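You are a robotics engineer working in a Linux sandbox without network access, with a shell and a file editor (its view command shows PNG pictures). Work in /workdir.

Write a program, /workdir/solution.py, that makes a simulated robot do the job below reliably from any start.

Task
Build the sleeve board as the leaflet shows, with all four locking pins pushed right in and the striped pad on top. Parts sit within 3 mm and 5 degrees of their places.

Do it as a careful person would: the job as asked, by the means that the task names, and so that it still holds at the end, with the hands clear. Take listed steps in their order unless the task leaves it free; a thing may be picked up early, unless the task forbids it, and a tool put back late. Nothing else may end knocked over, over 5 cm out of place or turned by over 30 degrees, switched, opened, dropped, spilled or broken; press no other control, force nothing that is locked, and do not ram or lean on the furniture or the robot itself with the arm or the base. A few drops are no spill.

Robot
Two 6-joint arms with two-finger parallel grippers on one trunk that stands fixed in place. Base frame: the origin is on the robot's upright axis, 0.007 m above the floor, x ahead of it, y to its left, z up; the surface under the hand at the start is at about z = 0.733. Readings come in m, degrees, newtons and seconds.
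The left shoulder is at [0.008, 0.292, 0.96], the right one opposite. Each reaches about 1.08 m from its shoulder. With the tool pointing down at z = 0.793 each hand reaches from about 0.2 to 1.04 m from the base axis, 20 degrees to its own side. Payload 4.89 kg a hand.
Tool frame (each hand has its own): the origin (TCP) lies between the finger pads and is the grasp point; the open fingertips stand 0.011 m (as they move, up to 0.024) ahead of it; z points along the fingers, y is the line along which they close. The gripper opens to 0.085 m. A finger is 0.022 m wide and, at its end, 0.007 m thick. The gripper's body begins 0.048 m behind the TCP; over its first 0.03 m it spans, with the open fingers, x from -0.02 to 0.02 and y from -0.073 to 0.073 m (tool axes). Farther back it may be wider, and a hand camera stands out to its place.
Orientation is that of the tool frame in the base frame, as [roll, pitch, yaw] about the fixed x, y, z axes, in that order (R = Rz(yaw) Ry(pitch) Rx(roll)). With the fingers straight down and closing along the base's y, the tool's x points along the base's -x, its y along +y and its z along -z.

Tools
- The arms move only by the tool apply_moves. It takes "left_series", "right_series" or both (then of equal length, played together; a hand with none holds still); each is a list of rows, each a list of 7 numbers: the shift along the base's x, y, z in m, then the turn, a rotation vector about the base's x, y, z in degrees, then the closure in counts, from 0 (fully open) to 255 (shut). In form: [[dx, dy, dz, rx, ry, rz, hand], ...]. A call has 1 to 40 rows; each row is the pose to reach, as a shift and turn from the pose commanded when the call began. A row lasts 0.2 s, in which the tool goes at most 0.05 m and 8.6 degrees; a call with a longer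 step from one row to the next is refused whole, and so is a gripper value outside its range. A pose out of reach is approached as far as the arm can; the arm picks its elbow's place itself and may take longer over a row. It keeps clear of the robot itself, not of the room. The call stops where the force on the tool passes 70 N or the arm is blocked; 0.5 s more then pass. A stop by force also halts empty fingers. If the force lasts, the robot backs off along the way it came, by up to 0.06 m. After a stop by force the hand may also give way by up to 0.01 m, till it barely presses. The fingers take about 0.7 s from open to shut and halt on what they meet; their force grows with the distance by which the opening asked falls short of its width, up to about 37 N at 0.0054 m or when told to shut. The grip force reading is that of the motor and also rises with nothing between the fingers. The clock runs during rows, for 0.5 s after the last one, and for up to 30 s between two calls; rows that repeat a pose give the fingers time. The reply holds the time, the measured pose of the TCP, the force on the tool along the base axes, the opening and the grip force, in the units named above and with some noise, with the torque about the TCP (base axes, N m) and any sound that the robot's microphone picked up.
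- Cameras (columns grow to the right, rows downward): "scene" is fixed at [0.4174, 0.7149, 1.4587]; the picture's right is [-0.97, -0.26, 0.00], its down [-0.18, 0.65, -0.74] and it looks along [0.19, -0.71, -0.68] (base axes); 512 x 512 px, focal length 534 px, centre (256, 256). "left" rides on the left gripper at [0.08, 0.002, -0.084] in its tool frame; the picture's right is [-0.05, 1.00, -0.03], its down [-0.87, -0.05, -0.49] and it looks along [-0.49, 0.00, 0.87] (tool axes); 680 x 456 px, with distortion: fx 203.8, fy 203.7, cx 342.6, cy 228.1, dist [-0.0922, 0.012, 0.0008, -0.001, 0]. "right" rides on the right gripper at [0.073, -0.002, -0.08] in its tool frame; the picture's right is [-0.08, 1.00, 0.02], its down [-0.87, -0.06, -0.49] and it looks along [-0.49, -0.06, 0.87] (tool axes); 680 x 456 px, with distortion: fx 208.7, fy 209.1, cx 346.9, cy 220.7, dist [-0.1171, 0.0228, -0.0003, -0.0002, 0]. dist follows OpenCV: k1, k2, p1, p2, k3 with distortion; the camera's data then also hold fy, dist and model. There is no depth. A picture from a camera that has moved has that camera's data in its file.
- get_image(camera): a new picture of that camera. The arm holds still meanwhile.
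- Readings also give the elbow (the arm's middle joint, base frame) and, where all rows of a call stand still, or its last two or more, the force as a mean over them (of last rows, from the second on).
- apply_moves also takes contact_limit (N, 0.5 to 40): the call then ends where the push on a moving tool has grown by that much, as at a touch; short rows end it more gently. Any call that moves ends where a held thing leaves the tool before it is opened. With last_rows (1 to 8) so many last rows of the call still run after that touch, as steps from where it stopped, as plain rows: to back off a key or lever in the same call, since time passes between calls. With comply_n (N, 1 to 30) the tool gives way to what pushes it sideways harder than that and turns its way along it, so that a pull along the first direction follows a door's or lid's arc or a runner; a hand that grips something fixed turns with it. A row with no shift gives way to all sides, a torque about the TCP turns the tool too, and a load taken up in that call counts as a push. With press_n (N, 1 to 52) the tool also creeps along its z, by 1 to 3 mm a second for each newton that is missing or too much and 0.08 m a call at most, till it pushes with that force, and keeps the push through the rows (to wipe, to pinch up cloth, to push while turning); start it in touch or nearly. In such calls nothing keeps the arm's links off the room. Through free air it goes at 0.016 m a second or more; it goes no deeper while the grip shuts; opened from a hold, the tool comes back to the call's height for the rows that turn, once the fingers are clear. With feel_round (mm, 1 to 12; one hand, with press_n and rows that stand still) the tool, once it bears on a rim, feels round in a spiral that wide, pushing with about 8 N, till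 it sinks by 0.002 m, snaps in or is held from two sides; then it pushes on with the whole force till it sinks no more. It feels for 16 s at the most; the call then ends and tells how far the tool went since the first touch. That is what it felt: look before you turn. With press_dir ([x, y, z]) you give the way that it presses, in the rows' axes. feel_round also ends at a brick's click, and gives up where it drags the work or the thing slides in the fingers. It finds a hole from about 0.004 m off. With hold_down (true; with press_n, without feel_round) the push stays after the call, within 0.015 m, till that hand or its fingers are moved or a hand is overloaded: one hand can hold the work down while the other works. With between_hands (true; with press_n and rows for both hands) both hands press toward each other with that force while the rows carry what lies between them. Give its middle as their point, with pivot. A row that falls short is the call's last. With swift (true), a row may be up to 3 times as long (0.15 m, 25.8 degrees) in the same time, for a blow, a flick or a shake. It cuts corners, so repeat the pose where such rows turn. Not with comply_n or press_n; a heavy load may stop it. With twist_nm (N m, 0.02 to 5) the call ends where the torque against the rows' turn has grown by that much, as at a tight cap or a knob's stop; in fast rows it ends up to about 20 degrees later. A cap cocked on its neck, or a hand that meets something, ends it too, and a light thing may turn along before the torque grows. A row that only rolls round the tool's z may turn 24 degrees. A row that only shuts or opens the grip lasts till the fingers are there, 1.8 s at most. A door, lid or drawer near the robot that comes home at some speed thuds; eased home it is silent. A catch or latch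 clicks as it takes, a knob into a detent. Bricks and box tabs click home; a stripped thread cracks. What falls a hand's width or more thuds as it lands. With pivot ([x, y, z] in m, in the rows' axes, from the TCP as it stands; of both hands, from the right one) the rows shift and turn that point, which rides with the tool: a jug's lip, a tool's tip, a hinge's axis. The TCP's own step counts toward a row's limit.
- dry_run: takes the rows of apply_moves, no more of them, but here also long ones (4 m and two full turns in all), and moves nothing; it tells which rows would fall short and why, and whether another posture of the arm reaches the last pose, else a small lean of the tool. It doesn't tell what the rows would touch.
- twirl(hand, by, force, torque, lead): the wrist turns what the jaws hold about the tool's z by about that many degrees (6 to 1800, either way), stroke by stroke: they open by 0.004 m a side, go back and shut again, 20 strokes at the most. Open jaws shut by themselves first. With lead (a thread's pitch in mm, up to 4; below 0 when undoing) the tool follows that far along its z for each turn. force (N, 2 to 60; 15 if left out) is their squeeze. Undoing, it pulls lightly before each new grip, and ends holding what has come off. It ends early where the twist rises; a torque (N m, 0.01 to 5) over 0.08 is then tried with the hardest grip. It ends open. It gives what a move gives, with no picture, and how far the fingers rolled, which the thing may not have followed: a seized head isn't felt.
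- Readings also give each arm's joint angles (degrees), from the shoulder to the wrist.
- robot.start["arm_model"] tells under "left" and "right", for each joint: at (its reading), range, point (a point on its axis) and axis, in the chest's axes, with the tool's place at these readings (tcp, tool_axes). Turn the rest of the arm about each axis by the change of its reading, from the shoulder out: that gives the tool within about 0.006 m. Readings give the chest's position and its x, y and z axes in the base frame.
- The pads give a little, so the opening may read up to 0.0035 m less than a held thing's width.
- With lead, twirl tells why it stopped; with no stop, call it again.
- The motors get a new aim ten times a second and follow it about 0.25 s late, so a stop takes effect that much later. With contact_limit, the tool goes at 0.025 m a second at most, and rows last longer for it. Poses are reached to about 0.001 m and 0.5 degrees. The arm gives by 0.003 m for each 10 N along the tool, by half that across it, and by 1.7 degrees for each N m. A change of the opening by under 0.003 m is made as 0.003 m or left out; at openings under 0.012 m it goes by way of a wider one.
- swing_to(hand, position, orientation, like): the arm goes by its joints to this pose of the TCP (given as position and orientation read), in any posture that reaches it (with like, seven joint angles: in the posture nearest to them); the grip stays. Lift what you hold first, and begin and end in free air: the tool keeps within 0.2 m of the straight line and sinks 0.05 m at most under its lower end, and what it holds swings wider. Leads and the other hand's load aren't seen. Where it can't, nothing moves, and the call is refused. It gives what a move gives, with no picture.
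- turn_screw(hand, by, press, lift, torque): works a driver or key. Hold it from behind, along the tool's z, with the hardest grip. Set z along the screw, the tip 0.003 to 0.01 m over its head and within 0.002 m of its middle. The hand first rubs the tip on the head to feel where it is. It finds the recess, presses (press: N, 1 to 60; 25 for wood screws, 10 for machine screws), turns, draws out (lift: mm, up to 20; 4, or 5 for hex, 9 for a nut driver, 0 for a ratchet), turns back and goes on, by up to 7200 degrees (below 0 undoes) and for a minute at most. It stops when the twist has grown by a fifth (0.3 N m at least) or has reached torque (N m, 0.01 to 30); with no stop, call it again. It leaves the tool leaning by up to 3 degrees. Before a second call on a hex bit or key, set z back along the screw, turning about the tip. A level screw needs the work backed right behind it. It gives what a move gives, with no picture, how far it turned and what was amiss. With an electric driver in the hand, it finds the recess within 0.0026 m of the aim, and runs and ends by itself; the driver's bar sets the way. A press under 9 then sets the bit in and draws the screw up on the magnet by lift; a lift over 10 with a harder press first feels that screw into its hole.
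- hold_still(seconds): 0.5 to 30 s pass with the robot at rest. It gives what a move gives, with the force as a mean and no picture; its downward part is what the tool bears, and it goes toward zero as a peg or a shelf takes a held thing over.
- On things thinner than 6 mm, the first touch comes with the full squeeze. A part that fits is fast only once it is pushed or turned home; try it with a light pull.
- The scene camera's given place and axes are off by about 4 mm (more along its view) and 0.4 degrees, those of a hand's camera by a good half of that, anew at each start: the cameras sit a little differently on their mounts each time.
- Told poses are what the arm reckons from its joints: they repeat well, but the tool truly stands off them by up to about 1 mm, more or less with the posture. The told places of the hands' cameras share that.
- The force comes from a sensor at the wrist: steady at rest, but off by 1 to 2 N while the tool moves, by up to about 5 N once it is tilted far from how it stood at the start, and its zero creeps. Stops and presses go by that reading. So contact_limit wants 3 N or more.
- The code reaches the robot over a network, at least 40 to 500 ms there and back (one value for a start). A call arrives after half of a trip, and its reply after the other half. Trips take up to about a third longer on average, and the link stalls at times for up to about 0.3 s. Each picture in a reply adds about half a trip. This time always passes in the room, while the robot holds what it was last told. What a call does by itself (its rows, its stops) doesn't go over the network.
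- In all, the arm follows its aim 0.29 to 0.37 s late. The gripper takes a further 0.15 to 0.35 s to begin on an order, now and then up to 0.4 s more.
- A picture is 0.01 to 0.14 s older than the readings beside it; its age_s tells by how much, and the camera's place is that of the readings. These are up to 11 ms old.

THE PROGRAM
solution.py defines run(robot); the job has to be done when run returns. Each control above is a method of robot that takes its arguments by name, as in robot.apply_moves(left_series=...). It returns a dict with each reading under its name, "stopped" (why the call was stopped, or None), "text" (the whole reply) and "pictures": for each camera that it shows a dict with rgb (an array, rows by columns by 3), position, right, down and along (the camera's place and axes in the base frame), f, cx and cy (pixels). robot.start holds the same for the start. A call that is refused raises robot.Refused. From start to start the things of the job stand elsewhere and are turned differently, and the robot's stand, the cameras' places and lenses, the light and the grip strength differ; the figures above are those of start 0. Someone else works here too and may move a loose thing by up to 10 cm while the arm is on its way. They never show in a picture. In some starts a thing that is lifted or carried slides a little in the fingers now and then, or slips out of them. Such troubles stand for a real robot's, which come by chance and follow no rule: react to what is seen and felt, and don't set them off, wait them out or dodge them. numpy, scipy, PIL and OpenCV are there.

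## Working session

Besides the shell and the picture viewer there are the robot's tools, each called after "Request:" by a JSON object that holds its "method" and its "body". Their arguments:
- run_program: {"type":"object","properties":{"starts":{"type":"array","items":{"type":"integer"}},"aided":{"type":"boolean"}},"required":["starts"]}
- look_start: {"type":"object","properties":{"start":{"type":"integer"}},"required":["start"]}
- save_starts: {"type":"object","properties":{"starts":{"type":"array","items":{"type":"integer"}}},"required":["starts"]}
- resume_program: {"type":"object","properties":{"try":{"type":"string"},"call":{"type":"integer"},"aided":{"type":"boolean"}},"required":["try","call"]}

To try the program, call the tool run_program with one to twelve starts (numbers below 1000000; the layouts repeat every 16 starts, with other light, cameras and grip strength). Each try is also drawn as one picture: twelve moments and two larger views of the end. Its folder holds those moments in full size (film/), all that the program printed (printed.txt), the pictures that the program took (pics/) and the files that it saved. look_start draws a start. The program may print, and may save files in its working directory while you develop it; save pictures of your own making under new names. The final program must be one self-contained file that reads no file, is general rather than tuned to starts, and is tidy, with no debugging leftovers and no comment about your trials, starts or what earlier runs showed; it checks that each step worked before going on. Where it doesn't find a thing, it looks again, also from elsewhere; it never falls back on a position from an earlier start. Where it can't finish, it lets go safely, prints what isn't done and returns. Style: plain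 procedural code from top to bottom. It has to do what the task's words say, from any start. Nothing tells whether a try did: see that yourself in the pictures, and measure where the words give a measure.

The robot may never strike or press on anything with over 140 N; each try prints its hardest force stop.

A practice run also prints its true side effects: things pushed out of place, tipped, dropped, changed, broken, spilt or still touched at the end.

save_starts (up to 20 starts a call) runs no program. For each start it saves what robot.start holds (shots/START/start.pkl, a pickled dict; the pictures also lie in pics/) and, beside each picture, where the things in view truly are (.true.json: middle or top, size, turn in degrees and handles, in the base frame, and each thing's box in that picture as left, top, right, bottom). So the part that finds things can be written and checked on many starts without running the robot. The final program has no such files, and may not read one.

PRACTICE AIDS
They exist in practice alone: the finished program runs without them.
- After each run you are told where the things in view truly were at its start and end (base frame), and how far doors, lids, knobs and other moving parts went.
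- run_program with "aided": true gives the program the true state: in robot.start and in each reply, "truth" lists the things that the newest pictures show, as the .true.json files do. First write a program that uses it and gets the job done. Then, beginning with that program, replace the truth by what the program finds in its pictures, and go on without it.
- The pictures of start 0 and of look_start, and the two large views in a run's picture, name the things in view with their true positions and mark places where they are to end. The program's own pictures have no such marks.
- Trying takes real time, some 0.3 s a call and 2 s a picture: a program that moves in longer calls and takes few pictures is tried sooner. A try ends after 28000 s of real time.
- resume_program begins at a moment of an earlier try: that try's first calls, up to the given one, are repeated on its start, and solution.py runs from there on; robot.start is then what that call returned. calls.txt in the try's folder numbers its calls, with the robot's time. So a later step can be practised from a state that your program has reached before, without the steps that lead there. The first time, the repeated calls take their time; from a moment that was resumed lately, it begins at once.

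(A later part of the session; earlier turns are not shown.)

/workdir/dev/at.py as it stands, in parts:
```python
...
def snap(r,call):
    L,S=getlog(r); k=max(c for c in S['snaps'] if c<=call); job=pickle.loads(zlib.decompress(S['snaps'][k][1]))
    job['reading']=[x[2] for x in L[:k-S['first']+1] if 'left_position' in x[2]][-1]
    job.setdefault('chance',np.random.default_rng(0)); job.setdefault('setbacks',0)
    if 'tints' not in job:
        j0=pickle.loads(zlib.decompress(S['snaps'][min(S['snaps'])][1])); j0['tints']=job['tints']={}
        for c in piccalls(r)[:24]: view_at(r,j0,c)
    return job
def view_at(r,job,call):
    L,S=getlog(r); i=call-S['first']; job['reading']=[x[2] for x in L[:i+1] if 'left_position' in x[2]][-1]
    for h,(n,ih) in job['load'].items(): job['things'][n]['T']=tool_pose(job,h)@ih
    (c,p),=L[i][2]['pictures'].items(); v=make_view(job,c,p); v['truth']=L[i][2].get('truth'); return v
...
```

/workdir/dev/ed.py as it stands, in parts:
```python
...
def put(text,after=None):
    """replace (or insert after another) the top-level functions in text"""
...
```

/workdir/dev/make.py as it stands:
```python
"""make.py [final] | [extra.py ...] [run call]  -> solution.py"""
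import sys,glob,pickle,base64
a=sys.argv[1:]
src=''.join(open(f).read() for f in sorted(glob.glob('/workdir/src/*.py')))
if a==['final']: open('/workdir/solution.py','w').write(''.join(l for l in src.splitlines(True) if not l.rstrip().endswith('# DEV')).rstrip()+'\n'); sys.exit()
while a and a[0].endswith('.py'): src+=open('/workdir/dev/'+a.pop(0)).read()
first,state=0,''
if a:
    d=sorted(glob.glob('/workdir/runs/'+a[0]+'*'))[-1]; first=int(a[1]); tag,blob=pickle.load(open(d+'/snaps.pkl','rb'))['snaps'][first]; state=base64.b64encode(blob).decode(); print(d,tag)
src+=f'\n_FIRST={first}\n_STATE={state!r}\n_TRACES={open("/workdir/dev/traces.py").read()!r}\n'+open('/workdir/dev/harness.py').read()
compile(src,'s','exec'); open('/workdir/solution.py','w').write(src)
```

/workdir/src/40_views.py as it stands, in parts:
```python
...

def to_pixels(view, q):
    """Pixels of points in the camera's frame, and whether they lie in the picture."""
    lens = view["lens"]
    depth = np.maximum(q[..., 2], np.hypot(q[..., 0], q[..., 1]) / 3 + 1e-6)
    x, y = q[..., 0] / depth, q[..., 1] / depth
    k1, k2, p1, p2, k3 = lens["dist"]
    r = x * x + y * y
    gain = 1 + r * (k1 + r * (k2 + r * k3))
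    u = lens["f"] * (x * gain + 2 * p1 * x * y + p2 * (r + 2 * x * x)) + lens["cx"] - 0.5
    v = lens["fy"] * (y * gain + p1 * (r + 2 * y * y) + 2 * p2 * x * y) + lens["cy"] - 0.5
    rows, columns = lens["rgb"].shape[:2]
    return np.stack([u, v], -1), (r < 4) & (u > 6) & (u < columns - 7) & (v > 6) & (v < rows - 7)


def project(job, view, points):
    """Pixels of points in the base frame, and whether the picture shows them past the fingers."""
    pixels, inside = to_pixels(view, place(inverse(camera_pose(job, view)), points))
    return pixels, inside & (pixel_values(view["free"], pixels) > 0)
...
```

```bash
cd /workdir; cat src/80_handle.py
```

```text
# ---------------------------------------------------------------- gripping

TIGHT = (*DOWELS, "pad")
BRACE_WIDTH = 0.014
BOARD_PINCHES = [((x, 0, BOARD / 2), closing, width) for x in (-0.008, -0.04, 0.025, -0.07, 0.055)
                 for closing, width in ((Y, 2 * arm_half_width(x)), (Z, BOARD))]
TENON_PINCHES = [((0, 0, 0.053), X, 0.040), ((0, 0, 0.057), X, 0.040)]
# Where the fingers can pinch each kind of part: the point, the closing direction and the width.
PINCHES = dict(
    post=[((0, 0, 0.01), Y, 0.032), ((0, 0, 0.01), X, 0.056), ((0, 0, 0.03), Y, 0.032),
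          ((0, 0, 0.03), X, 0.056), *TENON_PINCHES],
    knee=[((0.008, 0, 0.03), Y, 0.032), ((-0.01, 0, 0), Y, 0.032), ((0.05, 0, 0.03), Y, 0.032),
          ((0.004, 0, 0), X, 0.064), *TENON_PINCHES],
    arm=BOARD_PINCHES, pad=BOARD_PINCHES,
    pin=[((0, 0, 0.009), Y, 0.016), ((0, 0, 0.04), Y, 0.006)],
    dowel=[((0, 0, 0.006), Y, 0.012), ((0, 0, 0), Z, 0.026)])


def grip_at(point, inward, closing, beyond, width):
    """The tool pose, pointing inward, whose fingertips reach so far beyond a point."""
    z, y = unit(inward), unit(closing)
    return frame(np.asarray(point) + z * (beyond - fingertip(width)), np.c_[np.cross(y, z), y, z])


def grips(job, name):
    """Ways to hold a part for putting it in: (cost, tool pose in the part's frame, width)."""
    kind, s = job["things"][name]["kind"], job["scale"]
    found = []
    for lean, flip in itertools.product(range(-50, 51, 5), (1, -1)):
        inward, corner = turn(Y, lean) @ -Z, 0.011 * abs(np.sin(np.radians(lean)))
        cost = abs(lean)
        if kind in ("post", "knee"):
            width = 0.032 * s
            T = grip_at((0.008 * (kind == "knee"), 0, SHOULDER * s - 0.012), inward, flip * Y, 0.016, width)
        elif kind in ("arm", "pad"):
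            width = 2 * arm_half_width(-0.008) * s
            T = grip_at((-0.008, 0, 0.010 * s), inward, flip * Y, (0.010 * s - 0.003 - corner) / -inward[2], width)
            cost += 8 * (T[0, 0] > 0)
        elif kind == "dowel":
            width = 0.012 * s
            aside = 0.011 * np.sign(lean) * (1 - abs(lean) / 50 + inward[2])
            T = grip_at((aside, 0, corner - 0.0035), inward, flip * Y, 0, width)
        else:
            width, cost = 0.016 * s, abs(lean - 15)
            T = grip_at((0, 0, PIN_HEAD * s - 0.0135), turn(Y, -lean) @ X, flip * Y, 0.006, width)
            if T[2, 0] > 0:
                continue
            found.append((cost + 12, backed_off(T, 0.003), width))
        found.append((cost, T, width))
    return found


def seat(job, name):
    """A part's place in the base board's frame, and the way along which it goes in."""
    kind, s = name.split()[0], job["scale"]
    if kind == "pin":
        x, upper = SLOTS[PINS.index(name) % 2], name in PINS[2:]
        side = arm_half_width(x) if upper else BASE_HALF_WIDTH
        level = ARM_LEVEL + BOARD / 2 if upper else BASE_TOP - BOARD / 2
        spot, R = (x, -side - PIN_HEAD, level), turn(Z, 90) @ turn(Y, 90)
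        return frame(s * np.array(spot), R), Y * s * (PIN_LENGTH - PIN_HEAD)
    if kind == "dowel":
        spot, depth = (DOWEL_HOLES[DOWELS.index(name)], 0, ARM_LEVEL + BOARD), DOWEL_HALF
    elif kind in ("post", "knee"):
        spot, depth = (SLOTS[kind == "knee"], 0, (BASE_TOP + ARM_LEVEL) / 2), BOARD
    else:
        spot, depth = (0, 0, ARM_LEVEL + BOARD * (kind == "pad")), DOWEL_HALF if kind == "pad" else BOARD
    return frame(s * np.array(spot)), -Z * s * depth


def goal_of(job, name):
    base = job["things"]["base"]["T"]
    T, way = seat(job, name)
    return base @ T, base[:3, :3] @ way


@functools.cache
def spins(name):
    """Turns that leave a part the same, those about its own z first."""
    kind = name.split()[0]
    about_z = range(0, 360, {"post": 180, "dowel": 30, "pin": 15}.get(kind, 360))
    over = (0, 180) if kind in ("post", "knee", "dowel") else (0,)
    return np.array([frame(R=turn(Z, angle) @ turn(X, flip)) for flip in over for angle in about_z])


def backed_off(T, distance):
    return T @ frame((0, 0, -distance))


def strain(job, hand, T):
    """How awkward a pose is for the arm, as a cost; blurred after setbacks so that tries differ."""
    joints, _ = posture(job, hand, T) or (np.zeros(6), None)
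    stretch = max(35 - joints[2], 0) + max(joints[2] - 148, 0) + max(abs(joints[5]) - 150, 0)
    crossing = max(-side_of(hand) * T[1, 3] - 0.12, 0)
    return (0.3 * stretch + 0.02 * abs(joints[5]) + 0.3 * angle_between(T[:3, 2], -Z) + 60 * crossing
            + 25 * abs(T[2, 1]) + 10 * job["hindered"].count(hand) + 5 * job["setbacks"] * job["chance"].random())


def can_take(job, hand, name, T, width, cramped=True):
    """The openings, round the part and over it, with which a hand can take it at T; None if it can't."""
    def fits(T, width, room=0.001):
        return room_for_hand(job, hand, T, width, [name]) > room

    if T[2, 2] < -0.3 and fits(T, width) and fits(shifted(T, 0.035 * Z), width):
        for more in [(0.022, 0.04)] + [(0.016, 0.016), (0.008, 0.008)] * (cramped and name in job["lost"]):
            round_it, over_it = np.minimum(np.add(width, more), FULL_OPENING)
            if fits(T, round_it) and fits(backed_off(T, 0.02), round_it) and fits(backed_off(T, 0.045), over_it, 0.004):
                return round_it, over_it
    return None


def on_work(job, x, z):
    """A point over the base board's middle line, from its place in a kit of scale 1."""
    return place(job["things"]["base"]["T"], np.array([x, 0, z]) * job["scale"])


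def bearing_poses(job, hand, spots, other_poses=()):
    """Poses that set the shut fingertips on one of these spots (cost, point), the best first."""
    options = []
    for (cost, spot), yaw, lean in itertools.product(spots, range(0, 360, 15), range(-45, 46, 15)):
        R = pointing(yaw, lean)
        T = frame(spot - R @ (0.011 * np.sign(lean), 0, fingertip(0)), R)
        if posture(job, hand, T):
            options.append((cost + strain(job, hand, T) + 0.05 * apart(T, tool_pose(job, hand))[1], T))
    tight = []
    for _, T in sorted(options, key=lambda option: option[0]):
        room = min([1] + [room_between_arms(job, hand, T, 0, pose, 0.03) for pose in other_poses])
        if room > 0.013 and room_for_hand(job, hand, shifted(T, 0.025 * Z), 0) > 0.01:
            if room > 0.02:
                yield T
            elif job["load"]:
                tight.append(T)
    yield from tight


def holding_poses(job, hand, pin, other_poses):
    """Poses that hold the work down over this pin or nearer to the board's middle, so that it can't swivel."""
    top, line = ARM_LEVEL + BOARD, SLOTS[PINS.index(pin) % 2]
    spots = [(SLOTS[0], top), (SLOTS[1], top), (-0.01, top if "arm" in job["built"] else ARM_LEVEL)]
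    spots = [(200 * (x - line), on_work(job, x, z)) for x, z in spots if x >= line]
    return bearing_poses(job, hand, spots, other_poses)


def bracing_poses(job, hand, pin, other_poses):
    """Poses that set the fingertips against the work's far side, in line with this pin; the best first."""
    base, s = job["things"]["base"]["T"], job["scale"]
    x, y, z = seat(job, pin)[0][:3, 3]
    spots = [(0, -y - PIN_HEAD * s, z)]
    if pin in PINS[:2]:
        spots += [(1500 * up, 0.016 * s, BASE_TOP * s + up) for up in (0.011, 0.018, 0.025)]
    options = []
    for (cost, y, z), lean, aside, flip in itertools.product(spots, (0, 10, 20), range(-45, 46, 15), (1, -1)):
        R = turn(Y, aside) @ turn(X, -lean)
        T = base @ grip_at((x, y, z) + R @ (0, 0.011, 0), R @ -Z, flip * R @ X, 0, BRACE_WIDTH)
        if posture(job, hand, T):
            options.append((cost + strain(job, hand, T), T))
    return (T for _, T in sorted(options, key=lambda option: option[0])
            if all(room_between_arms(job, hand, T, BRACE_WIDTH, pose, 0.03) > 0.02 for pose in other_poses)
            and room_for_hand(job, hand, shifted(T, 0.003 * base[:3, 1]), BRACE_WIDTH) > 0.002)


def able_hands(job):
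    return [hand for hand in HANDS if job["hindered"].count(hand) < 2] or HANDS


def ways_in(job, name):
    """The hands and grips that can put the part in: (cost, hand, grip, width, tool poses before and at its place)."""
    goal, way = goal_of(job, name)
    found = []
    for (cost, grip, width), hand in itertools.product(sorted(grips(job, name), key=lambda g: g[0]), able_hands(job)):
        for put in [goal @ spin @ grip for spin in spins(name)][::1 + 2 * (name in DOWELS)]:
            hover, put = shifted(put, -way - 0.02 * unit(way)), shifted(put, -0.5 * way * (name in DOWELS))
            if put[2, 2] < -0.3 and all(room_for_hand(job, hand, T, width + 0.008, [name]) > 0.0008
                                        for T in (put, hover, between(put, hover, 0.5), backed_off(put, 0.045))):
                found.append((cost + strain(job, hand, hover), hand, grip, width, (hover, put)))
    return sorted(found, key=lambda option: option[0])


def plan_mount(job, name, ways):
    """The easiest of these ways in by which the part can be taken as it lies."""
    lying, goal = job["things"][name]["T"], goal_of(job, name)[0]
    options = [(cost + strain(job, hand, T), hand, T, width, poses)
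               for cost, hand, grip, width, poses in ways
               for T in lying @ spins(name) @ grip if T[2, 2] < -0.3 and posture(job, hand, T)]
    options.sort(key=lambda option: option[0])
    takes = (option for cramped in (False, True)[:1 + (name in job["lost"])] for option in options
             if can_take(job, option[1], name, *option[2:4], cramped))
    for _, hand, T, width, (hover, put) in itertools.islice(takes, 25):
        plan = dict(hand=hand, grip=inverse(lying) @ T, width=width, spin=inverse(goal) @ put @ inverse(T) @ lying)
        held_down = name not in PINS or any(True for _ in holding_poses(job, other_hand(hand), name, (hover, put)))
        if held_down and can_carry(job, name, plan, hover):
            return plan
    return None


def can_carry(job, name, plan, goal):
    """Whether there is a way to the goal for hand and part, and a place for the other hand meanwhile."""
    hand, start = plan["hand"], job["things"][name]["T"] @ plan["grip"]
    start = start if hand in job["load"] else shifted(start, 0.03 * Z)
    return (homes(job, other_hand(hand), [start, backed_off(start, 0.03), goal])[0][0] > 0.02
            and route(job, hand, start, goal, [plan["width"]] * 2, (name, inverse(plan["grip"])), alone=True))


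def pinches(job, name):
    """All ways in which a hand can pick the part up as it lies: (cost, hand, grip, width)."""
    thing, s, found = job["things"][name], job["scale"], []
    weight_at = np.mean([piece.mean(0) for piece in SHAPES[thing["kind"]]["pieces"]], 0)
    for (point, closing, width), angle, spin in itertools.product(PINCHES[thing["kind"]], range(0, 360, 15), spins(name)):
        inward, up = turn(closing, angle) @ np.roll(closing, 1), (thing["T"] @ spin)[2, :3]
        if up @ inward > -0.45 or (width < 0.02 and abs(up @ closing) > 0.27):
            continue
        toward_up = np.sign(up @ np.cross(closing, inward)) * np.cross(closing, inward)
        for (beyond, aside), flip in itertools.product(((0.012, 0), (0.006, 0), (0.002, 0), (0.002, 0.007)), (1, -1)):
            grip = spin @ grip_at(np.multiply(point, s) + aside * toward_up, inward, flip * closing, beyond, width * s)
            fingers = place(thing["T"] @ grip, hand_points(round(1000 * width * s) + 4))
            if distance_to(job, thing, fingers).min() > 0.0008:
                cost = 300 * np.linalg.norm(point - weight_at) + 1000 * (aside - beyond)
                for hand in able_hands(job):
                    openings = can_take(job, hand, name, thing["T"] @ grip, width * s)
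                    if openings:
                        cramped = openings[1] < min(width * s + 0.02, FULL_OPENING)
                        found.append((cost + 12 * cramped, hand, grip, width * s))
    return found


def free_places(job, name, lie, above):
    """Poses in which the part would lie free on bare table, out of the pins' way, each with a cost."""
    thing, cells = job["things"][name], grid(MAP_CELL, job["table"] + 0.012)
    x, y, _ = place(inverse(job["things"]["base"]["T"]), cells).transpose(2, 0, 1)
    free = job["bare"] & job["workplace"] & ((abs(x + 0.1) > 0.12) | (abs(y + 0.09) > 0.12))
    for other in job["things"].values():
        free &= (other is thing) | (distance_to(job, other, cells) > 0.005)
    room = MAP_CELL * ndimage.distance_transform_edt(free)
    spots = cells[::4, ::4][free[::4, ::4]] * (1, 1, 0)
    found = []
    for yaw in range(0, 360, 15):
        R = turn(Z, yaw) @ lie
        corners = corners_of(job, dict(thing, T=frame(R=R)))
        lying = frame(np.r_[-corners.mean(0)[:2], job["table"] + above - corners[:, 2].min()], R)
        outline = place(lying, SHAPES[thing["kind"]]["points"][::7] * job["scale"])
        margins = on_map(room, spots[:, None] + outline).min(1)
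        costs = (30 * np.linalg.norm((spots - middle_of(job, name))[:, :2], axis=1) - 400 * margins.clip(0, 0.07)
                 + 1000 * (margins < 0.015))
        while len(costs) and costs.min() < 500:
            best = costs.argmin()
            found.append((costs[best], shifted(lying, spots[best])))
            costs[np.linalg.norm(spots - spots[best], axis=1) < 0.09] = 1000
    return found


def moves_to_table(job, name, holds, lie, above=0.0):
    """Plans that bring the part on to or just above a free place in this lie, the easiest first."""
    now, places, options = job["things"][name]["T"], free_places(job, name, lie, above), []
    for hand in HANDS:
        upright = []
        for cost, _, grip, width in (hold for hold in holds if hold[1] == hand):
            spin = min(spins(name), key=lambda spin: lie[2] @ (spin @ grip)[:3, 2])
            leans = [angle_between(R @ grip[:3, 2], -Z) for R in (now[:3, :3], lie @ spin[:3, :3])]
            low = place(places[0][1] @ spin @ grip, hand_points(round(1000 * width)))[:, 2].min() if places else 0
            if leans[1] < 63 and low > job["table"] + 0.001:
                upright.append((cost + 0.01 * np.square(leans).sum(), grip, width, spin))
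        for cost, grip, width, spin in sorted(upright, key=lambda option: option[0])[:8]:
            options += [(cost + more + strain(job, hand, spot @ spin @ grip) + strain(job, hand, now @ grip),
                         dict(hand=hand, grip=grip, width=width, spin=np.eye(4), spot=spot @ spin))
                        for more, spot in places if posture(job, hand, spot @ spin @ grip)]
    plans = (plan for _, plan in sorted(options, key=lambda option: option[0])
             if can_take(job, plan["hand"], name, plan["spot"] @ plan["grip"], plan["width"], cramped=False)
             and room_for_thing(job, name, plan["spot"]) > 0.015)
    offered = []
    for plan in itertools.islice(plans, 400):
        if all(apart(plan["spot"], T)[0] > 0.05 or apart(plan["spot"], T)[1] > 40 for T in offered):
            offered.append(plan["spot"])
            if can_carry(job, name, plan, shifted(plan["spot"] @ plan["grip"], 0.02 * Z)):
                yield plan


def plan_move(job, name):
    """A plan that lays the part so that it can be put in from there; failing that, a step toward it."""
    thing, holds, ways = job["things"][name], pinches(job, name), ways_in(job, name)
    lies = LIES[thing["kind"]]
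    for plan in itertools.islice(moves_to_table(job, name, holds, lies[0]), 30 if ways else 0):
        if plan_mount(dict(job, things={**job["things"], name: dict(thing, T=plan["spot"])}), name, ways):
            return plan
    return next((plan for lie in lies for plan in moves_to_table(job, name, holds, lie)), None)


def blocker(job, name):
    """A loose part that has to make way before this one can be put in, if that is what it takes."""
    spots = np.array([middle_of(job, name), goal_of(job, name)[0][:3, 3]])
    loose = [other for other in ORDER if other in job["things"] and other not in (name, *job["built"])
             and distance_to(job, job["things"][other], spots).min() < 0.15]
    culprit = None
    while loose:
        cleared = dict(job, things={other: thing for other, thing in job["things"].items() if other not in loose})
        if not plan_mount(cleared, name, ways_in(cleared, name)):
            break
        culprit = loose.pop()
    return culprit
```

```bash
cd /workdir; cat src/85_mount.py src/90_run.py
```

```text
# ---------------------------------------------------------------- putting parts in

def take(job, name, plan):
    """Looks at the part once more, grips it and lifts it."""
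    hand, grip, width = plan["hand"], plan["grip"], plan["width"]
    thing = job["things"][name]
    round_it, over_it = can_take(job, hand, name, thing["T"] @ grip, width)
    go_past(job, hand, backed_off(thing["T"] @ grip, 0.045), over_it)
    flat = frame(middle_of(job, name), turn(Z, heading(thing["T"][:, 0])))
    sliding = freedom([name], flat, (0.0002 if name == "pad" else 0.005, 0.005, 0), (0, 0, 4))
    found_again = name in job["lost"] and np.linalg.norm(job["lost"][name] - middle_of(job, name)) < 0.004
    if not refit(job, [take_view(job, hand)], sliding) and not found_again:
        lose(job, name)
        raise Setback(f"{name} isn't where it was")
    go_straight(job, hand, backed_off(thing["T"] @ grip, 0.03), width=round_it)
    if go_straight(job, hand, thing["T"] @ grip, contact_limit=8):
        go_straight(job, hand, backed_off(job["aim"][hand], 0.001))
    if apart(job["aim"][hand], thing["T"] @ grip)[0] < 0.004:
        set_opening(job, hand, 0)
    say('   width', width, opening(job, hand), tool_force(job, hand))  # DEV
    if abs(opening(job, hand) - width + 0.0005) > 0.004:
        lose(job, name)
        let_go(job, hand)
        raise Setback(f"the fingers missed {name}")
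    gripping = job["taken at"] = job["aim"][hand]
    job["load"][hand] = (name, inverse(gripping) @ thing["T"])
    if go_straight(job, hand, shifted(gripping, 0.03 * Z), contact_limit=8):
        go_straight(job, hand, gripping, contact_limit=12)
        let_go(job, hand)
        lose(job, name)
        raise Setback(f"{name} is caught on something")


def put_pose(job, name, plan):
    """The tool pose that has the held part where the plan puts it, and the way along which it goes in."""
    goal, way = (plan["spot"], -0.001 * Z) if "spot" in plan else goal_of(job, name)
    return goal @ plan["spin"] @ inverse(job["load"][plan["hand"]][1]), way


def line_up(job, name, plan):
    """Brings the part before its place, and measures both with the cameras of both hands."""
    hand, other = plan["hand"], other_hand(plan["hand"])
    for _ in range(3):
        put, way = put_pose(job, name, plan)
        go_past(job, hand, shifted(put, -way - 0.02 * unit(way)))
        tool = tool_pose(job, hand)
        sides = tool[:3, 1], -tool[:3, 1]
        target = middle_of(job, name) + 0.02 * unit(way)
        views = look_from(job, other, viewpoints(job, other, target, 0.2, sides, [name]), 1)
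        views.append(take_view(job, hand))
        expected = job["things"][name]["T"]
        regripped = name in job["lost"] and abs(opening(job, hand) - plan["width"]) < 0.002
        if not (refit_held(job, views, hand) or regripped):
            raise Setback(f"{name} doesn't lie in the fingers as it should")
        if name in PINS and np.less(apart(expected, job["things"][name]["T"]), (0.005, 3)).all():
            job["things"][name]["T"] = between(expected, job["things"][name]["T"], 0.5)
        job["load"][hand] = (name, inverse(tool) @ job["things"][name]["T"])
        if "spot" not in plan and not refit(job, views, resting(job, work(job), 0.004, 2)):
            look_for_work(job)
        before, (put, way) = put, put_pose(job, name, plan)
        _check(job, name, 'base')  # DEV
        if room_for_hand(job, hand, shifted(put, -0.5 * way * (name in TIGHT)), opening(job, hand), [name]) < -0.002:
            raise Setback(f"{name} has slid too far in the fingers")
        if apart(before, put)[0] < 0.008 and apart(before, put)[1] < 4:
            break
    if go_straight(job, hand, shifted(put, -way - 0.004 * unit(way)), contact_limit=8):
        raise Setback(f"{name} met something before its place")


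def bear_on(job, hand, poses, hold):
    """Presses shut fingertips down at the first of the poses that it gets to; tells how high they stay."""
    for T in itertools.islice(poses, 8):
        if go(job, hand, shifted(T, 0.03 * Z), 0):
            go_straight(job, hand, shifted(T, 0.003 * Z), contact_limit=5)
            press(job, hand, straight_down(job, hand), 50, 6 if hold else 12, hold_down=hold)
            say('   bear', hand, tool_force(job, hand), (tool_pose(job, hand) - T)[2, 3] * 1000, angle_between(T[:3, 2], -Z))  # DEV
            if tool_force(job, hand)[2] > 20:
                return tool_pose(job, hand)[2, 3] - T[2, 3]
            break
    job["hindered"].append(hand)
    raise Setback(f"the {hand} hand couldn't bear on the work")


def brace(job, hand, pin, other_poses):
    """Braces the work for a hard push on this pin, from behind if it can; tells how hard that may be."""
    way = goal_of(job, pin)[1]
    for T in itertools.islice(bracing_poses(job, hand, pin, other_poses), 8):
        behind = shifted(T, 0.003 * unit(way))
        if go(job, hand, backed_off(behind, 0.03), BRACE_WIDTH) and not go_straight(job, hand, behind, contact_limit=5):
            go_straight(job, hand, T)
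            say('   brace', hand, tool_force(job, hand), (inverse(job['things']['base']['T']) @ T)[:3, 2:].T.ravel() * 100)  # DEV
            return 40
    bear_on(job, hand, holding_poses(job, hand, pin, other_poses), hold=True)
    return 20


def lift_off(job, hand, aside=0):
    ease_off(job, hand)
    go_straight(job, hand, shifted(job["aim"][hand], 0.03 * Z + aside))


def push_home(job, name, plan):
    """Pushes the part in, feeling round for the hole where it meets a rim; tells if it is in."""
    hand = plan["hand"]
    put, way = put_pose(job, name, plan)
    inward, depth = unit(way), np.linalg.norm(way)

    def left():
        R = job['things']['base']['T'][:3, :3]  # DEV
        if job.get('_n') != len(REC.log): say('   at', (tool_pose(job, hand) - put)[:3, 3] @ R * 1000, 'F', tool_force(job, hand) @ R, list(REC.log[-1][1])[1:], (job['reading']['stopped'] or '').split('): ')[-1][:40])  # DEV
        job['_n'] = len(REC.log)  # DEV
        return (put - tool_pose(job, hand))[:3, 3] @ inward

    push(job, hand, (left() + 0.009) * inward, 9)
    if name in TIGHT:
        press(job, hand, straight_down(job, hand), 28, 8)
        ease_off(job, hand)
    entered = depth - (0.006 if name in PINS else 0.003)
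    for reach in (3, 6):
        if left() > entered:
            press(job, hand, inward, 28 if name in TIGHT else 10, 2, feel_round=reach)
            ease_off(job, hand)
    if name in TIGHT or left() > entered:
        return left() < entered
    for limit, near_enough in ((12, 0.001), (15, 0.003)):
        if left() > near_enough:
            push(job, hand, (left() + 0.012) * inward, limit)
    if left() > 0.003:
        limit = 22
        if name in PINS:
            lift_off(job, other_hand(hand))
            limit = brace(job, other_hand(hand), name, [tool_pose(job, hand), put])
        push(job, hand, (left() + 0.016) * inward, limit)
        left()  # DEV
        ease_off(job, hand)
    return left() < (0.03 if name in PINS else 0.005)


def let_go(job, hand):
    job["load"].pop(hand, None)
    width = min(opening(job, hand) + 0.014, FULL_OPENING)
    set_opening(job, hand, width)
    go_straight(job, hand, backed_off(job["aim"][hand], 0.045), width=max(width, 0.045))


def set_down(job, name, plan):
    """Lowers the held part on to the table and lets go of it."""
    if not push(job, plan["hand"], -0.035 * Z, 4):
        raise Setback(f"{name} didn't reach the table")
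    job["things"][name]["T"] = plan["spot"]
    let_go(job, plan["hand"])


def put_in(job, name, plan):
    """Puts the held part into its place and lets go of it."""
    hand, other = plan["hand"], other_hand(plan["hand"])
    for _ in range(3):
        line_up(job, name, plan)
        put, way = put_pose(job, name, plan)
        if name in PINS:
            bear_on(job, other, holding_poses(job, other, name, [tool_pose(job, hand), put]), hold=True)
        went_in = push_home(job, name, plan)
        if went_in:
            job["things"][name]["T"] = goal_of(job, name)[0]
            job["built"].append(name)
            let_go(job, hand)
        else:
            out = ((put - tool_pose(job, hand))[:3, 3] - way) @ unit(way) - 0.015
            push(job, hand, out * unit(way), 35)
        if name in PINS:
            lift_off(job, other, 0.006 * unit(way))
        if went_in:
            return
    raise Setback(f"{name} didn't go in")


def standing_out(job, views, name):
    """How far a part that was put in stands out of its place; None if the views don't show it there."""
    thing, others = job["things"][name], [other for other in work(job) if other != name]
    if not refit(job, views, resting(job, work(job), 0.003, 1)):
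        return None
    goal, way = goal_of(job, name)
    poses = [shifted(goal, -out * unit(way)) for out in np.arange(0, np.linalg.norm(way), 0.001)]
    rough, fine = edge_scores(job, views, thing["kind"], poses, 1.5), []
    for thing["T"] in poses:
        fine.append(sharpness(job, views, name))
    results = []
    for doubt, thing["T"] in ((0, goal), (0.1, poses[rough.argmax()]), (0.1, poses[np.argmax(fine)])):
        fit(job, views, [freedom([name], frame(R=swing(Z + 0.001 * X, way)), (0.0003, 0.0003, 0.003), 0),
                         resting(job, others, 0.002, 1)], (4, 3, 2) if len(results) < 2 else (2, 2))
        out = (goal_of(job, name)[0] - thing["T"])[:3, 3] @ unit(way)
        results.append((likeness(job, views, name, coloured_share=0.3) - doubt, out))
    thing["T"] = goal_of(job, name)[0]
    quality, out = max(results)
    say('   out', name, (np.array(results) * (100, 1000)).ravel()); _check(job, name)  # DEV
    return out if quality > 0.5 else None


def press_home(job, name):
    """Presses a part right down with the fingertips; tells how far it still stands out at each spot."""
    top = ARM_LEVEL + BOARD + BOARD * (name == "pad") + DOWEL_HALF * (name in DOWELS)
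    heights = []
    for x in {"pad": DOWEL_HOLES, "arm": DOWEL_HOLES[:1]}.get(name, [seat(job, name)[0][0, 3] / job["scale"]]):
        spot = on_work(job, x, top)
        hand = min(HANDS, key=lambda hand: np.linalg.norm(tool_pose(job, hand)[:3, 3] - spot) + job["hindered"].count(hand))
        make_way(job, hand)
        heights.append(bear_on(job, hand, bearing_poses(job, hand, [(0, spot)]), hold=False))
        lift_off(job, hand)
    return heights


def push_pin_home(job, name, out):
    """Pushes a pin that stands out by so much right in with the shut fingertips."""
    goal, way = goal_of(job, name)
    job["things"][name]["T"] = shifted(goal, -out * unit(way))
    stroke = (out + 0.03) * unit(way)
    options = [(cost + strain(job, hand, T), hand, T)
               for (cost, grip, _), spin, hand in itertools.product(grips(job, name), spins(name), HANDS)
               for T in [shifted(goal, -stroke) @ spin @ grip]
               if T[2, 2] < -0.3 and room_for_hand(job, hand, T, 0) > 0.001]
    if not options:
        raise Setback(f"no hand can get at {name}")
    _, hand, T = min(options, key=lambda option: option[0])
    go_past(job, hand, backed_off(T, 0.04), 0)
    go_straight(job, hand, T, contact_limit=8)
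    other = other_hand(hand)
    push(job, hand, stroke - 0.003 * unit(way), brace(job, other, name, [T, shifted(T, stroke - 0.017 * unit(way))]))
    say('   pushed', (tool_pose(job, hand) - T)[:3, 3] @ unit(way) * 1000 - out * 1000 - 13, tool_force(job, hand), tool_force(job, other))  # DEV
    job["things"][name]["T"] = goal
    ease_off(job, hand)
    go_straight(job, hand, backed_off(T, 0.04), width=0.045)
    lift_off(job, other, 0.006 * unit(way))


def side_views(job, name):
    """Views of a part's place from two sides, a little different each time."""
    spot = goal_of(job, name)[0][:3, 3]
    sides = np.array([(1.2, -0.5, 1), (-1.2, -0.5, 1)] if name in PINS else [(0, 1.5, 1), (0, -1.5, 1)])
    views = []
    for side in (sides + job["chance"].uniform(-0.3, 0.3, (2, 3))) @ job["things"]["base"]["T"][:3, :3].T:
        for hand in nearest_hands(job, spot + 0.1 * side):
            make_way(job, hand)
            seen = look_from(job, hand, viewpoints(job, hand, spot, 0.2, [side], [name]), 1)
            views += seen
            if seen:
                break
    return views


def inspect(job, name):
    """Like standing_out, but looks from the sides, and twice if need be."""
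    for _ in range(2):
        views = side_views(job, name)
        if not refit(job, views, resting(job, [other for other in work(job) if other != name])):
            look_for_work(job)
        out = standing_out(job, views, name)
        if out is not None:
            break
    return out


def secure(job, name):
    """Checks by sight and touch that a part which was put in is there, and gets it right home."""
    for tries in range(4):
        out = None if tries else standing_out(job, [take_view(job, hand) for hand in HANDS], name)
        if out is None or (out > 0.002 and name not in TIGHT):
            out = inspect(job, name)
        to_press = out is not None and (name in TIGHT or (out > 0.002 and name not in PINS))
        gaps = press_home(job, name) if to_press else [out]
        if out is None or min(gaps) < -0.005:
            job["built"].remove(name)
            lose(job, name)
            look_for(job, name)
            raise Setback(f"{name} isn't in its place")
        if max(gaps) < 0.002:
            job["secured"].append(name)
            return
        if name in PINS:
            push_pin_home(job, name, out)
        elif min(gaps) > (0.009 if name in TIGHT else 0.004):
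            job["built"].remove(name)
            move_things(job, [name], frame(np.mean(gaps) * Z))
            raise Setback(f"{name} sits on the rim of its place")


def free_hands(job):
    """After a setback: stops pressing, and lays down what a hand still holds."""
    for hand in HANDS:
        if np.linalg.norm(tool_force(job, hand)) > 12:
            lift_off(job, hand)
    for hand, (name, in_hand) in list(job["load"].items()):
        held = [(0, hand, inverse(in_hand), opening(job, hand))]
        places = (put_pose(job, name, plan)[0] for lie in LIES[job["things"][name]["kind"]]
                  for plan in moves_to_table(job, name, held, lie, above=0.008))
        for T in [*itertools.islice(places, 4), job["taken at"]]:
            over = shifted(T, 0.03 * Z)
            make_way(job, hand, [over])
            if go(job, hand, over):
                break
        push(job, hand, -0.3 * Z, 4)
        let_go(job, hand)
        lose(job, name)


def drag_clear(job, name):
    """Draws a part toward the open table, with the shut fingertips pressed on its top."""
    lying = job["things"][name]["T"]
    body = place(lying, SHAPES[name.split()[0]]["pieces"][0] * job["scale"])
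    top = np.r_[body.mean(0)[:2], body[:, 2].max()]
    shares = (0.1, 0.5, 1)

    def merit(way):
        rooms = [room_for_thing(job, name, shifted(lying, share * way)) / share for share in shares]
        far_out = max(np.linalg.norm((top + way)[:2]) - 0.75, 0)
        return np.minimum(rooms, 0.05).sum() + on_map(job["bare"], body + way).mean() - far_out

    way = max((0.05 * turn(Z, yaw) @ X for yaw in range(0, 360, 15)), key=merit)
    for hand in nearest_hands(job, top):
        make_way(job, hand)
        poses = (T for T in bearing_poses(job, hand, [(0, top)])
                 if all(room_for_hand(job, hand, shifted(T, share * way), 0, [name]) > 0.002 for share in shares))
        if any(go(job, hand, shifted(T, 0.03 * Z), 0) for T in itertools.islice(poses, 4)):
            push(job, hand, -0.06 * Z, 6)
            press(job, hand, -Z, 15, 3)
            go_straight(job, hand, shifted(job["aim"][hand], way), pace=0.1, press_n=15, press_dir=[0, 0, -1])
            move_things(job, [name], frame(way))
            lift_off(job, hand)
            return


def mount(job, name):
    """One try at a part: puts it in, or else lays it or what is in its way so that the next try can."""
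    if name not in job["things"]:
        goal, way = goal_of(job, name)
        if name in job["lost"] and np.linalg.norm(np.cross(job["lost"][name] - goal[:3, 3], unit(way))) < 0.01:
            job["things"][name] = dict(kind=name.split()[0], T=goal)
            job["built"].append(name)
            return
        look_for(job, name)
    for other in job["lost"].keys() - job["things"].keys() if job["setbacks"] < 4 else ():
        look_for(job, other)
    plan = plan_mount(job, name, ways_in(job, name))
    if plan:
        say('  plan', plan['hand'], plan['grip'][:3, 2]); _check(job, name)  # DEV
        take(job, name, plan)
        put_in(job, name, plan)
        return
    for moved in filter(None, (blocker(job, name), name)):
        plan = plan_move(job, moved)
        if plan:
            say('  move', moved, plan['hand'], plan['grip'][:3, 2], plan['spot'][:3, 3] * 1000); _check(job, moved)  # DEV
            take(job, moved, plan)
            line_up(job, moved, plan)
            set_down(job, moved, plan)
            return
    if name in job["lost"] and corners_of(job, job["things"][name])[:, 2].min() < job["table"] + 0.03:
        drag_clear(job, name)
    lose(job, name)
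    job["hindered"] = []
    raise Setback(f"no hand can take {name}")


# ---------------------------------------------------------------- the job

def attempt(job, step, *arguments):
    """Runs a step with both hands free; tells whether it was done, and prints a setback."""
    try:
        free_hands(job)
        return step(job, *arguments)
    except (Setback, job["robot"].Refused) as setback:
        print(setback)
        job["setbacks"] += 1
        say('SETBACK', setback)  # DEV
        return False


def add_part(job, name):
    if name not in job["built"]:
        mount(job, name)
    if name in job["built"]:
        if name in job["secured"]: return True  # DEV
        secure(job, name)
    return name in job["built"]


def build(job):
    """Puts the parts in, in the leaflet's order, with several tries for each."""
    for name in ORDER:
        job.update(hindered=[], setbacks=0)
        if not any(attempt(job, add_part, name) for _ in range(10)):
            return


def withdraw(job):
    return all([park(job, hand, width=FULL_OPENING) for hand in HANDS])


def run(robot):
    start = robot.start
    job = dict(robot=robot, reading=start, table=0.74, scale=1.0, bare=False, bounds=OWN_SPACE,
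               things={}, lost={}, load={}, built=["base"], secured=[], hindered=[], calibrated=set(),
               chance=np.random.default_rng(0), setbacks=0,
               mount={hand: np.zeros(6) for hand in HANDS},
               closure={hand: 0 for hand in HANDS},
               shoulder={hand: np.add(start["arm_model"][hand]["point"][0], start["chest position"])
                         for hand in HANDS})
    job["aim"] = {hand: tool_pose(job, hand) for hand in HANDS}
    if any(attempt(job, survey) for _ in range(2)):
        say(job['table'], job['scale'], {h: m * 1000 for h, m in job['mount'].items()}, 'missing', set(ORDER) - set(job['things']))  # DEV
        build(job)
    if not any(attempt(job, withdraw) for _ in range(3)):
        print("the hands couldn't be taken clear")
    undone = [name for name in ORDER if name not in job["secured"]]
    print("not done, or not seen to be home: " + ", ".join(undone) if undone else "the sleeve board is built")
```

```bash
cd /workdir/dev; export OPENBLAS_NUM_THREADS=1; cat ed.py | head -40; cat at.py; cat lenses.py
```

```text
def sub(p,*pairs):
    import glob
    p=glob.glob('/workdir/src/'+p+'*')[0]; s=open(p).read()
    for a,b in zip(pairs[::2],pairs[1::2]):
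        assert s.count(a)==1,(p,a,s.count(a)); s=s.replace(a,b)
    open(p,'w').write(s)
def put(text,after=None):
    """replace (or insert after another) the top-level functions in text"""
    import glob,re
    for f in re.split(r'\n\n\n(?=def |@)',text.strip()):
        name=re.search(r'^def (\w+)',f,re.M)[1]
        for target,keep in ((name,False),(after,True)):
            hit=[(p,m) for p in sorted(glob.glob('/workdir/src/*.py')) for m in [re.search(r'^(@.*\n)?def %s\(.*\n(?:(?:[ ].*)?\n)*'%target,open(p).read(),re.M)] if m]
            if hit: break
        else: raise Exception('no place for '+name)
        p,m=hit[0]; s=open(p).read(); open(p,'w').write(s[:m.end() if keep else m.start()]+f+'\n\n\n'+s[m.end():]); after=name
def drop(*names):
    import glob,re
    for p in glob.glob('/workdir/src/*.py'):
        s=open(p).read()
        for n in names: s=re.sub(r'^(@.*\n)?def %s\(.*\n(?:(?:[ ].*)?\n)*'%n,'',s,flags=re.M)
        open(p,'w').write(s)
from t1 import *
import t1, zlib
t1.say=say=lambda *a: print(*a)
t1._snap=lambda *a: None
def diff(A,B):
    D=inverse(A)@B; return '%s %s'%(D[:3,3]*1000,rotvec(D[:3,:3]))
t1.diff=diff
_c={}
def rundir(r): return sorted(glob.glob('/workdir/runs/'+r+('' if 'start' in r else '*')))[-1]
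def getlog(r):
    d=rundir(r)
    if d not in _c: _c.clear(); _c[d]=(load(d),pickle.load(open(d+'/snaps.pkl','rb')))
    return _c[d]
def snap(r,call):
    L,S=getlog(r); k=max(c for c in S['snaps'] if c<=call); job=pickle.loads(zlib.decompress(S['snaps'][k][1]))
    job['reading']=[x[2] for x in L[:k-S['first']+1] if 'left_position' in x[2]][-1]
    job.setdefault('chance',np.random.default_rng(0)); job.setdefault('setbacks',0)
    if 'tints' not in job:
        j0=pickle.loads(zlib.decompress(S['snaps'][min(S['snaps'])][1])); j0['tints']=job['tints']={}
        for c in piccalls(r)[:24]: view_at(r,j0,c)
    return job
def view_at(r,job,call):
    L,S=getlog(r); i=call-S['first']; job['reading']=[x[2] for x in L[:i+1] if 'left_position' in x[2]][-1]
    for h,(n,ih) in job['load'].items(): job['things'][n]['T']=tool_pose(job,h)@ih
    (c,p),=L[i][2]['pictures'].items(); v=make_view(job,c,p); v['truth']=L[i][2].get('truth'); return v
def piccalls(r,a=0,b=9999):
    L,S=getlog(r); return [i+S['first'] for i,x in enumerate(L) if x[0]=='get_image' and a<=i+S['first']<=b]
def zoom(job,v,point,half=40,k=6,names=None,plain=False):
    px=project(job,v,np.array(point))[0]; u0,v0=np.rint(px).astype(int)-half
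    M=np.float32([[k,0,-k*u0+(k-1)/2],[0,k,-k*v0+(k-1)/2]]); im=cv2.warpAffine(v['lens']['rgb'][...,::-1].copy(),M,(2*half*k,)*2,flags=cv2.INTER_CUBIC)
    im=np.clip(255*(im/255.)**.75,0,255).astype(np.uint8)
    for n in () if plain else names or job['things']:
        p,a=visible_edges(job,v,n)
        if len(p):
            px,nr=edge_normals(job,v,p,a); o,c=edge_offsets(v,px,nr,3)
            for q,b,cc in zip(px,o,c): cv2.circle(im,tuple(np.rint(M@np.r_[q,1]).astype(int)),1 if k>2 else 0,(0,255,0) if abs(b)<1 and cc>7 else (255,0,255),-1)
    return im[::-1,::-1].copy()
def parts(job,v,n):
    th=job['things'][n]; p,a=visible_edges(job,v,n); o,c=edge_offsets(v,*edge_normals(job,v,p,a),3) if len(p) else (np.zeros(0),)*2; sh=silhouette(job,v,th,slice(1 if th['kind']=='pin' else None))&(v['free']>0)
    return len(p),round(float(np.mean((abs(o)<1)&(c>7))),2),int(sh.sum()),round(float(v['colours'][COLOUR.get(th['kind'],'wood')][sh].mean()),2)
import pickle,glob,numpy as np,os
from scipy.spatial.transform import Rotation
np.set_printoptions(precision=3,suppress=True,linewidth=200); R=[]
for f in glob.glob('/workdir/shots/*/start.pkl')+glob.glob('/workdir/runs/0[23]*/rec.pkl'):
    s=pickle.load(open(f,'rb')); s=s[0][2] if isinstance(s,list) else s
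    if 'arm_model' not in s: continue
    for h in ('left','right'):
        p=s['pictures'].get(h)
        if not p: continue
        T=Rotation.from_euler('xyz',s[h+'_orientation'],degrees=True).as_matrix(); k=p['dist']; r=np.linspace(0,9,400); rad=np.sqrt(r)*(1+r*(k[0]+r*(k[1]+r*k[4])))*p['f']; c2=(p['cx']**2+p['cy']**2)/p['f']**2
        turn=r[np.argmax(np.r_[np.diff(rad)<0,True])]
        R.append((int(f.split('/')[-2].split('start')[-1]),h=='left',p['f'],k[0],k[1],k[4],c2,turn,turn/c2,rad[-1],*(np.subtract(p['position'],s[h+'_position'])@T),*(np.array(p['along'])@T),p['cx'],p['cy'])); assert p.get('model') in (None,'opencv','pinhole','radtan') or print(p.get('model')) is None
R=np.unique(np.array(R).round(3),axis=0); print(len(R)); print('start left f k1 k2 k3 c2 turn turn/c2 rad9 pos along cx cy'); print(R.min(0)); print(R.max(0)); print(R[np.argsort(R[:,9])[:8],:10]); print(np.sort(R[:,2]).round()[::6])
```

```bash
cd /workdir/dev; export OPENBLAS_NUM_THREADS=1; python3 - <<'E'
from ed import *
put('''
def to_pixels(view, q):
    """Pixels of points in the camera's frame, and whether they lie in the picture.

    Well outside the picture, where the lens's formula folds back, the distortion is held constant."""
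    lens = view["lens"]
    depth = np.maximum(q[..., 2], np.hypot(q[..., 0], q[..., 1]) / 3 + 1e-6)
    x, y = q[..., 0] / depth, q[..., 1] / depth
    k1, k2, p1, p2, k3 = lens["dist"]
    rim = 1.5 * (lens["cx"] ** 2 + lens["cy"] ** 2) / lens["f"] ** 2
    r = np.minimum(x * x + y * y, rim)
    gain = 1 + r * (k1 + r * (k2 + r * k3))
    u = lens["f"] * (x * gain + 2 * p1 * x * y + p2 * (r + 2 * x * x)) + lens["cx"] - 0.5
    v = lens["fy"] * (y * gain + p1 * (r + 2 * y * y) + 2 * p2 * x * y) + lens["cy"] - 0.5
    rows, columns = lens["rgb"].shape[:2]
    return np.stack([u, v], -1), (r < min(rim, 4)) & (u > 6) & (u < columns - 7) & (v > 6) & (v < rows - 7)
''')
E
cd ..; python3 dev/make.py; cd dev; python3 - <<'E'
from at import *
r='038_start162'
ims=[]
for c in (43,46,154,161):
    job=snap(r,c); v=view_at(r,job,c); print(c,v['hand'],v['free'].mean(),v['lens']['f'])
    im=v['lens']['rgb'][...,::-1].copy(); im[v['free']==0,2]=255; ims.append(im)
cv2.imwrite('/tmp/lensfix.png',np.vstack([np.hstack(ims[:2]),np.hstack(ims[2:])]))
E
```

```text
43 left 0.8113486842105263 328.8
46 left 0.8233520381836945 328.8
154 left 0.8145188338493292 328.8
161 left 0.8232456140350877 328.8
```

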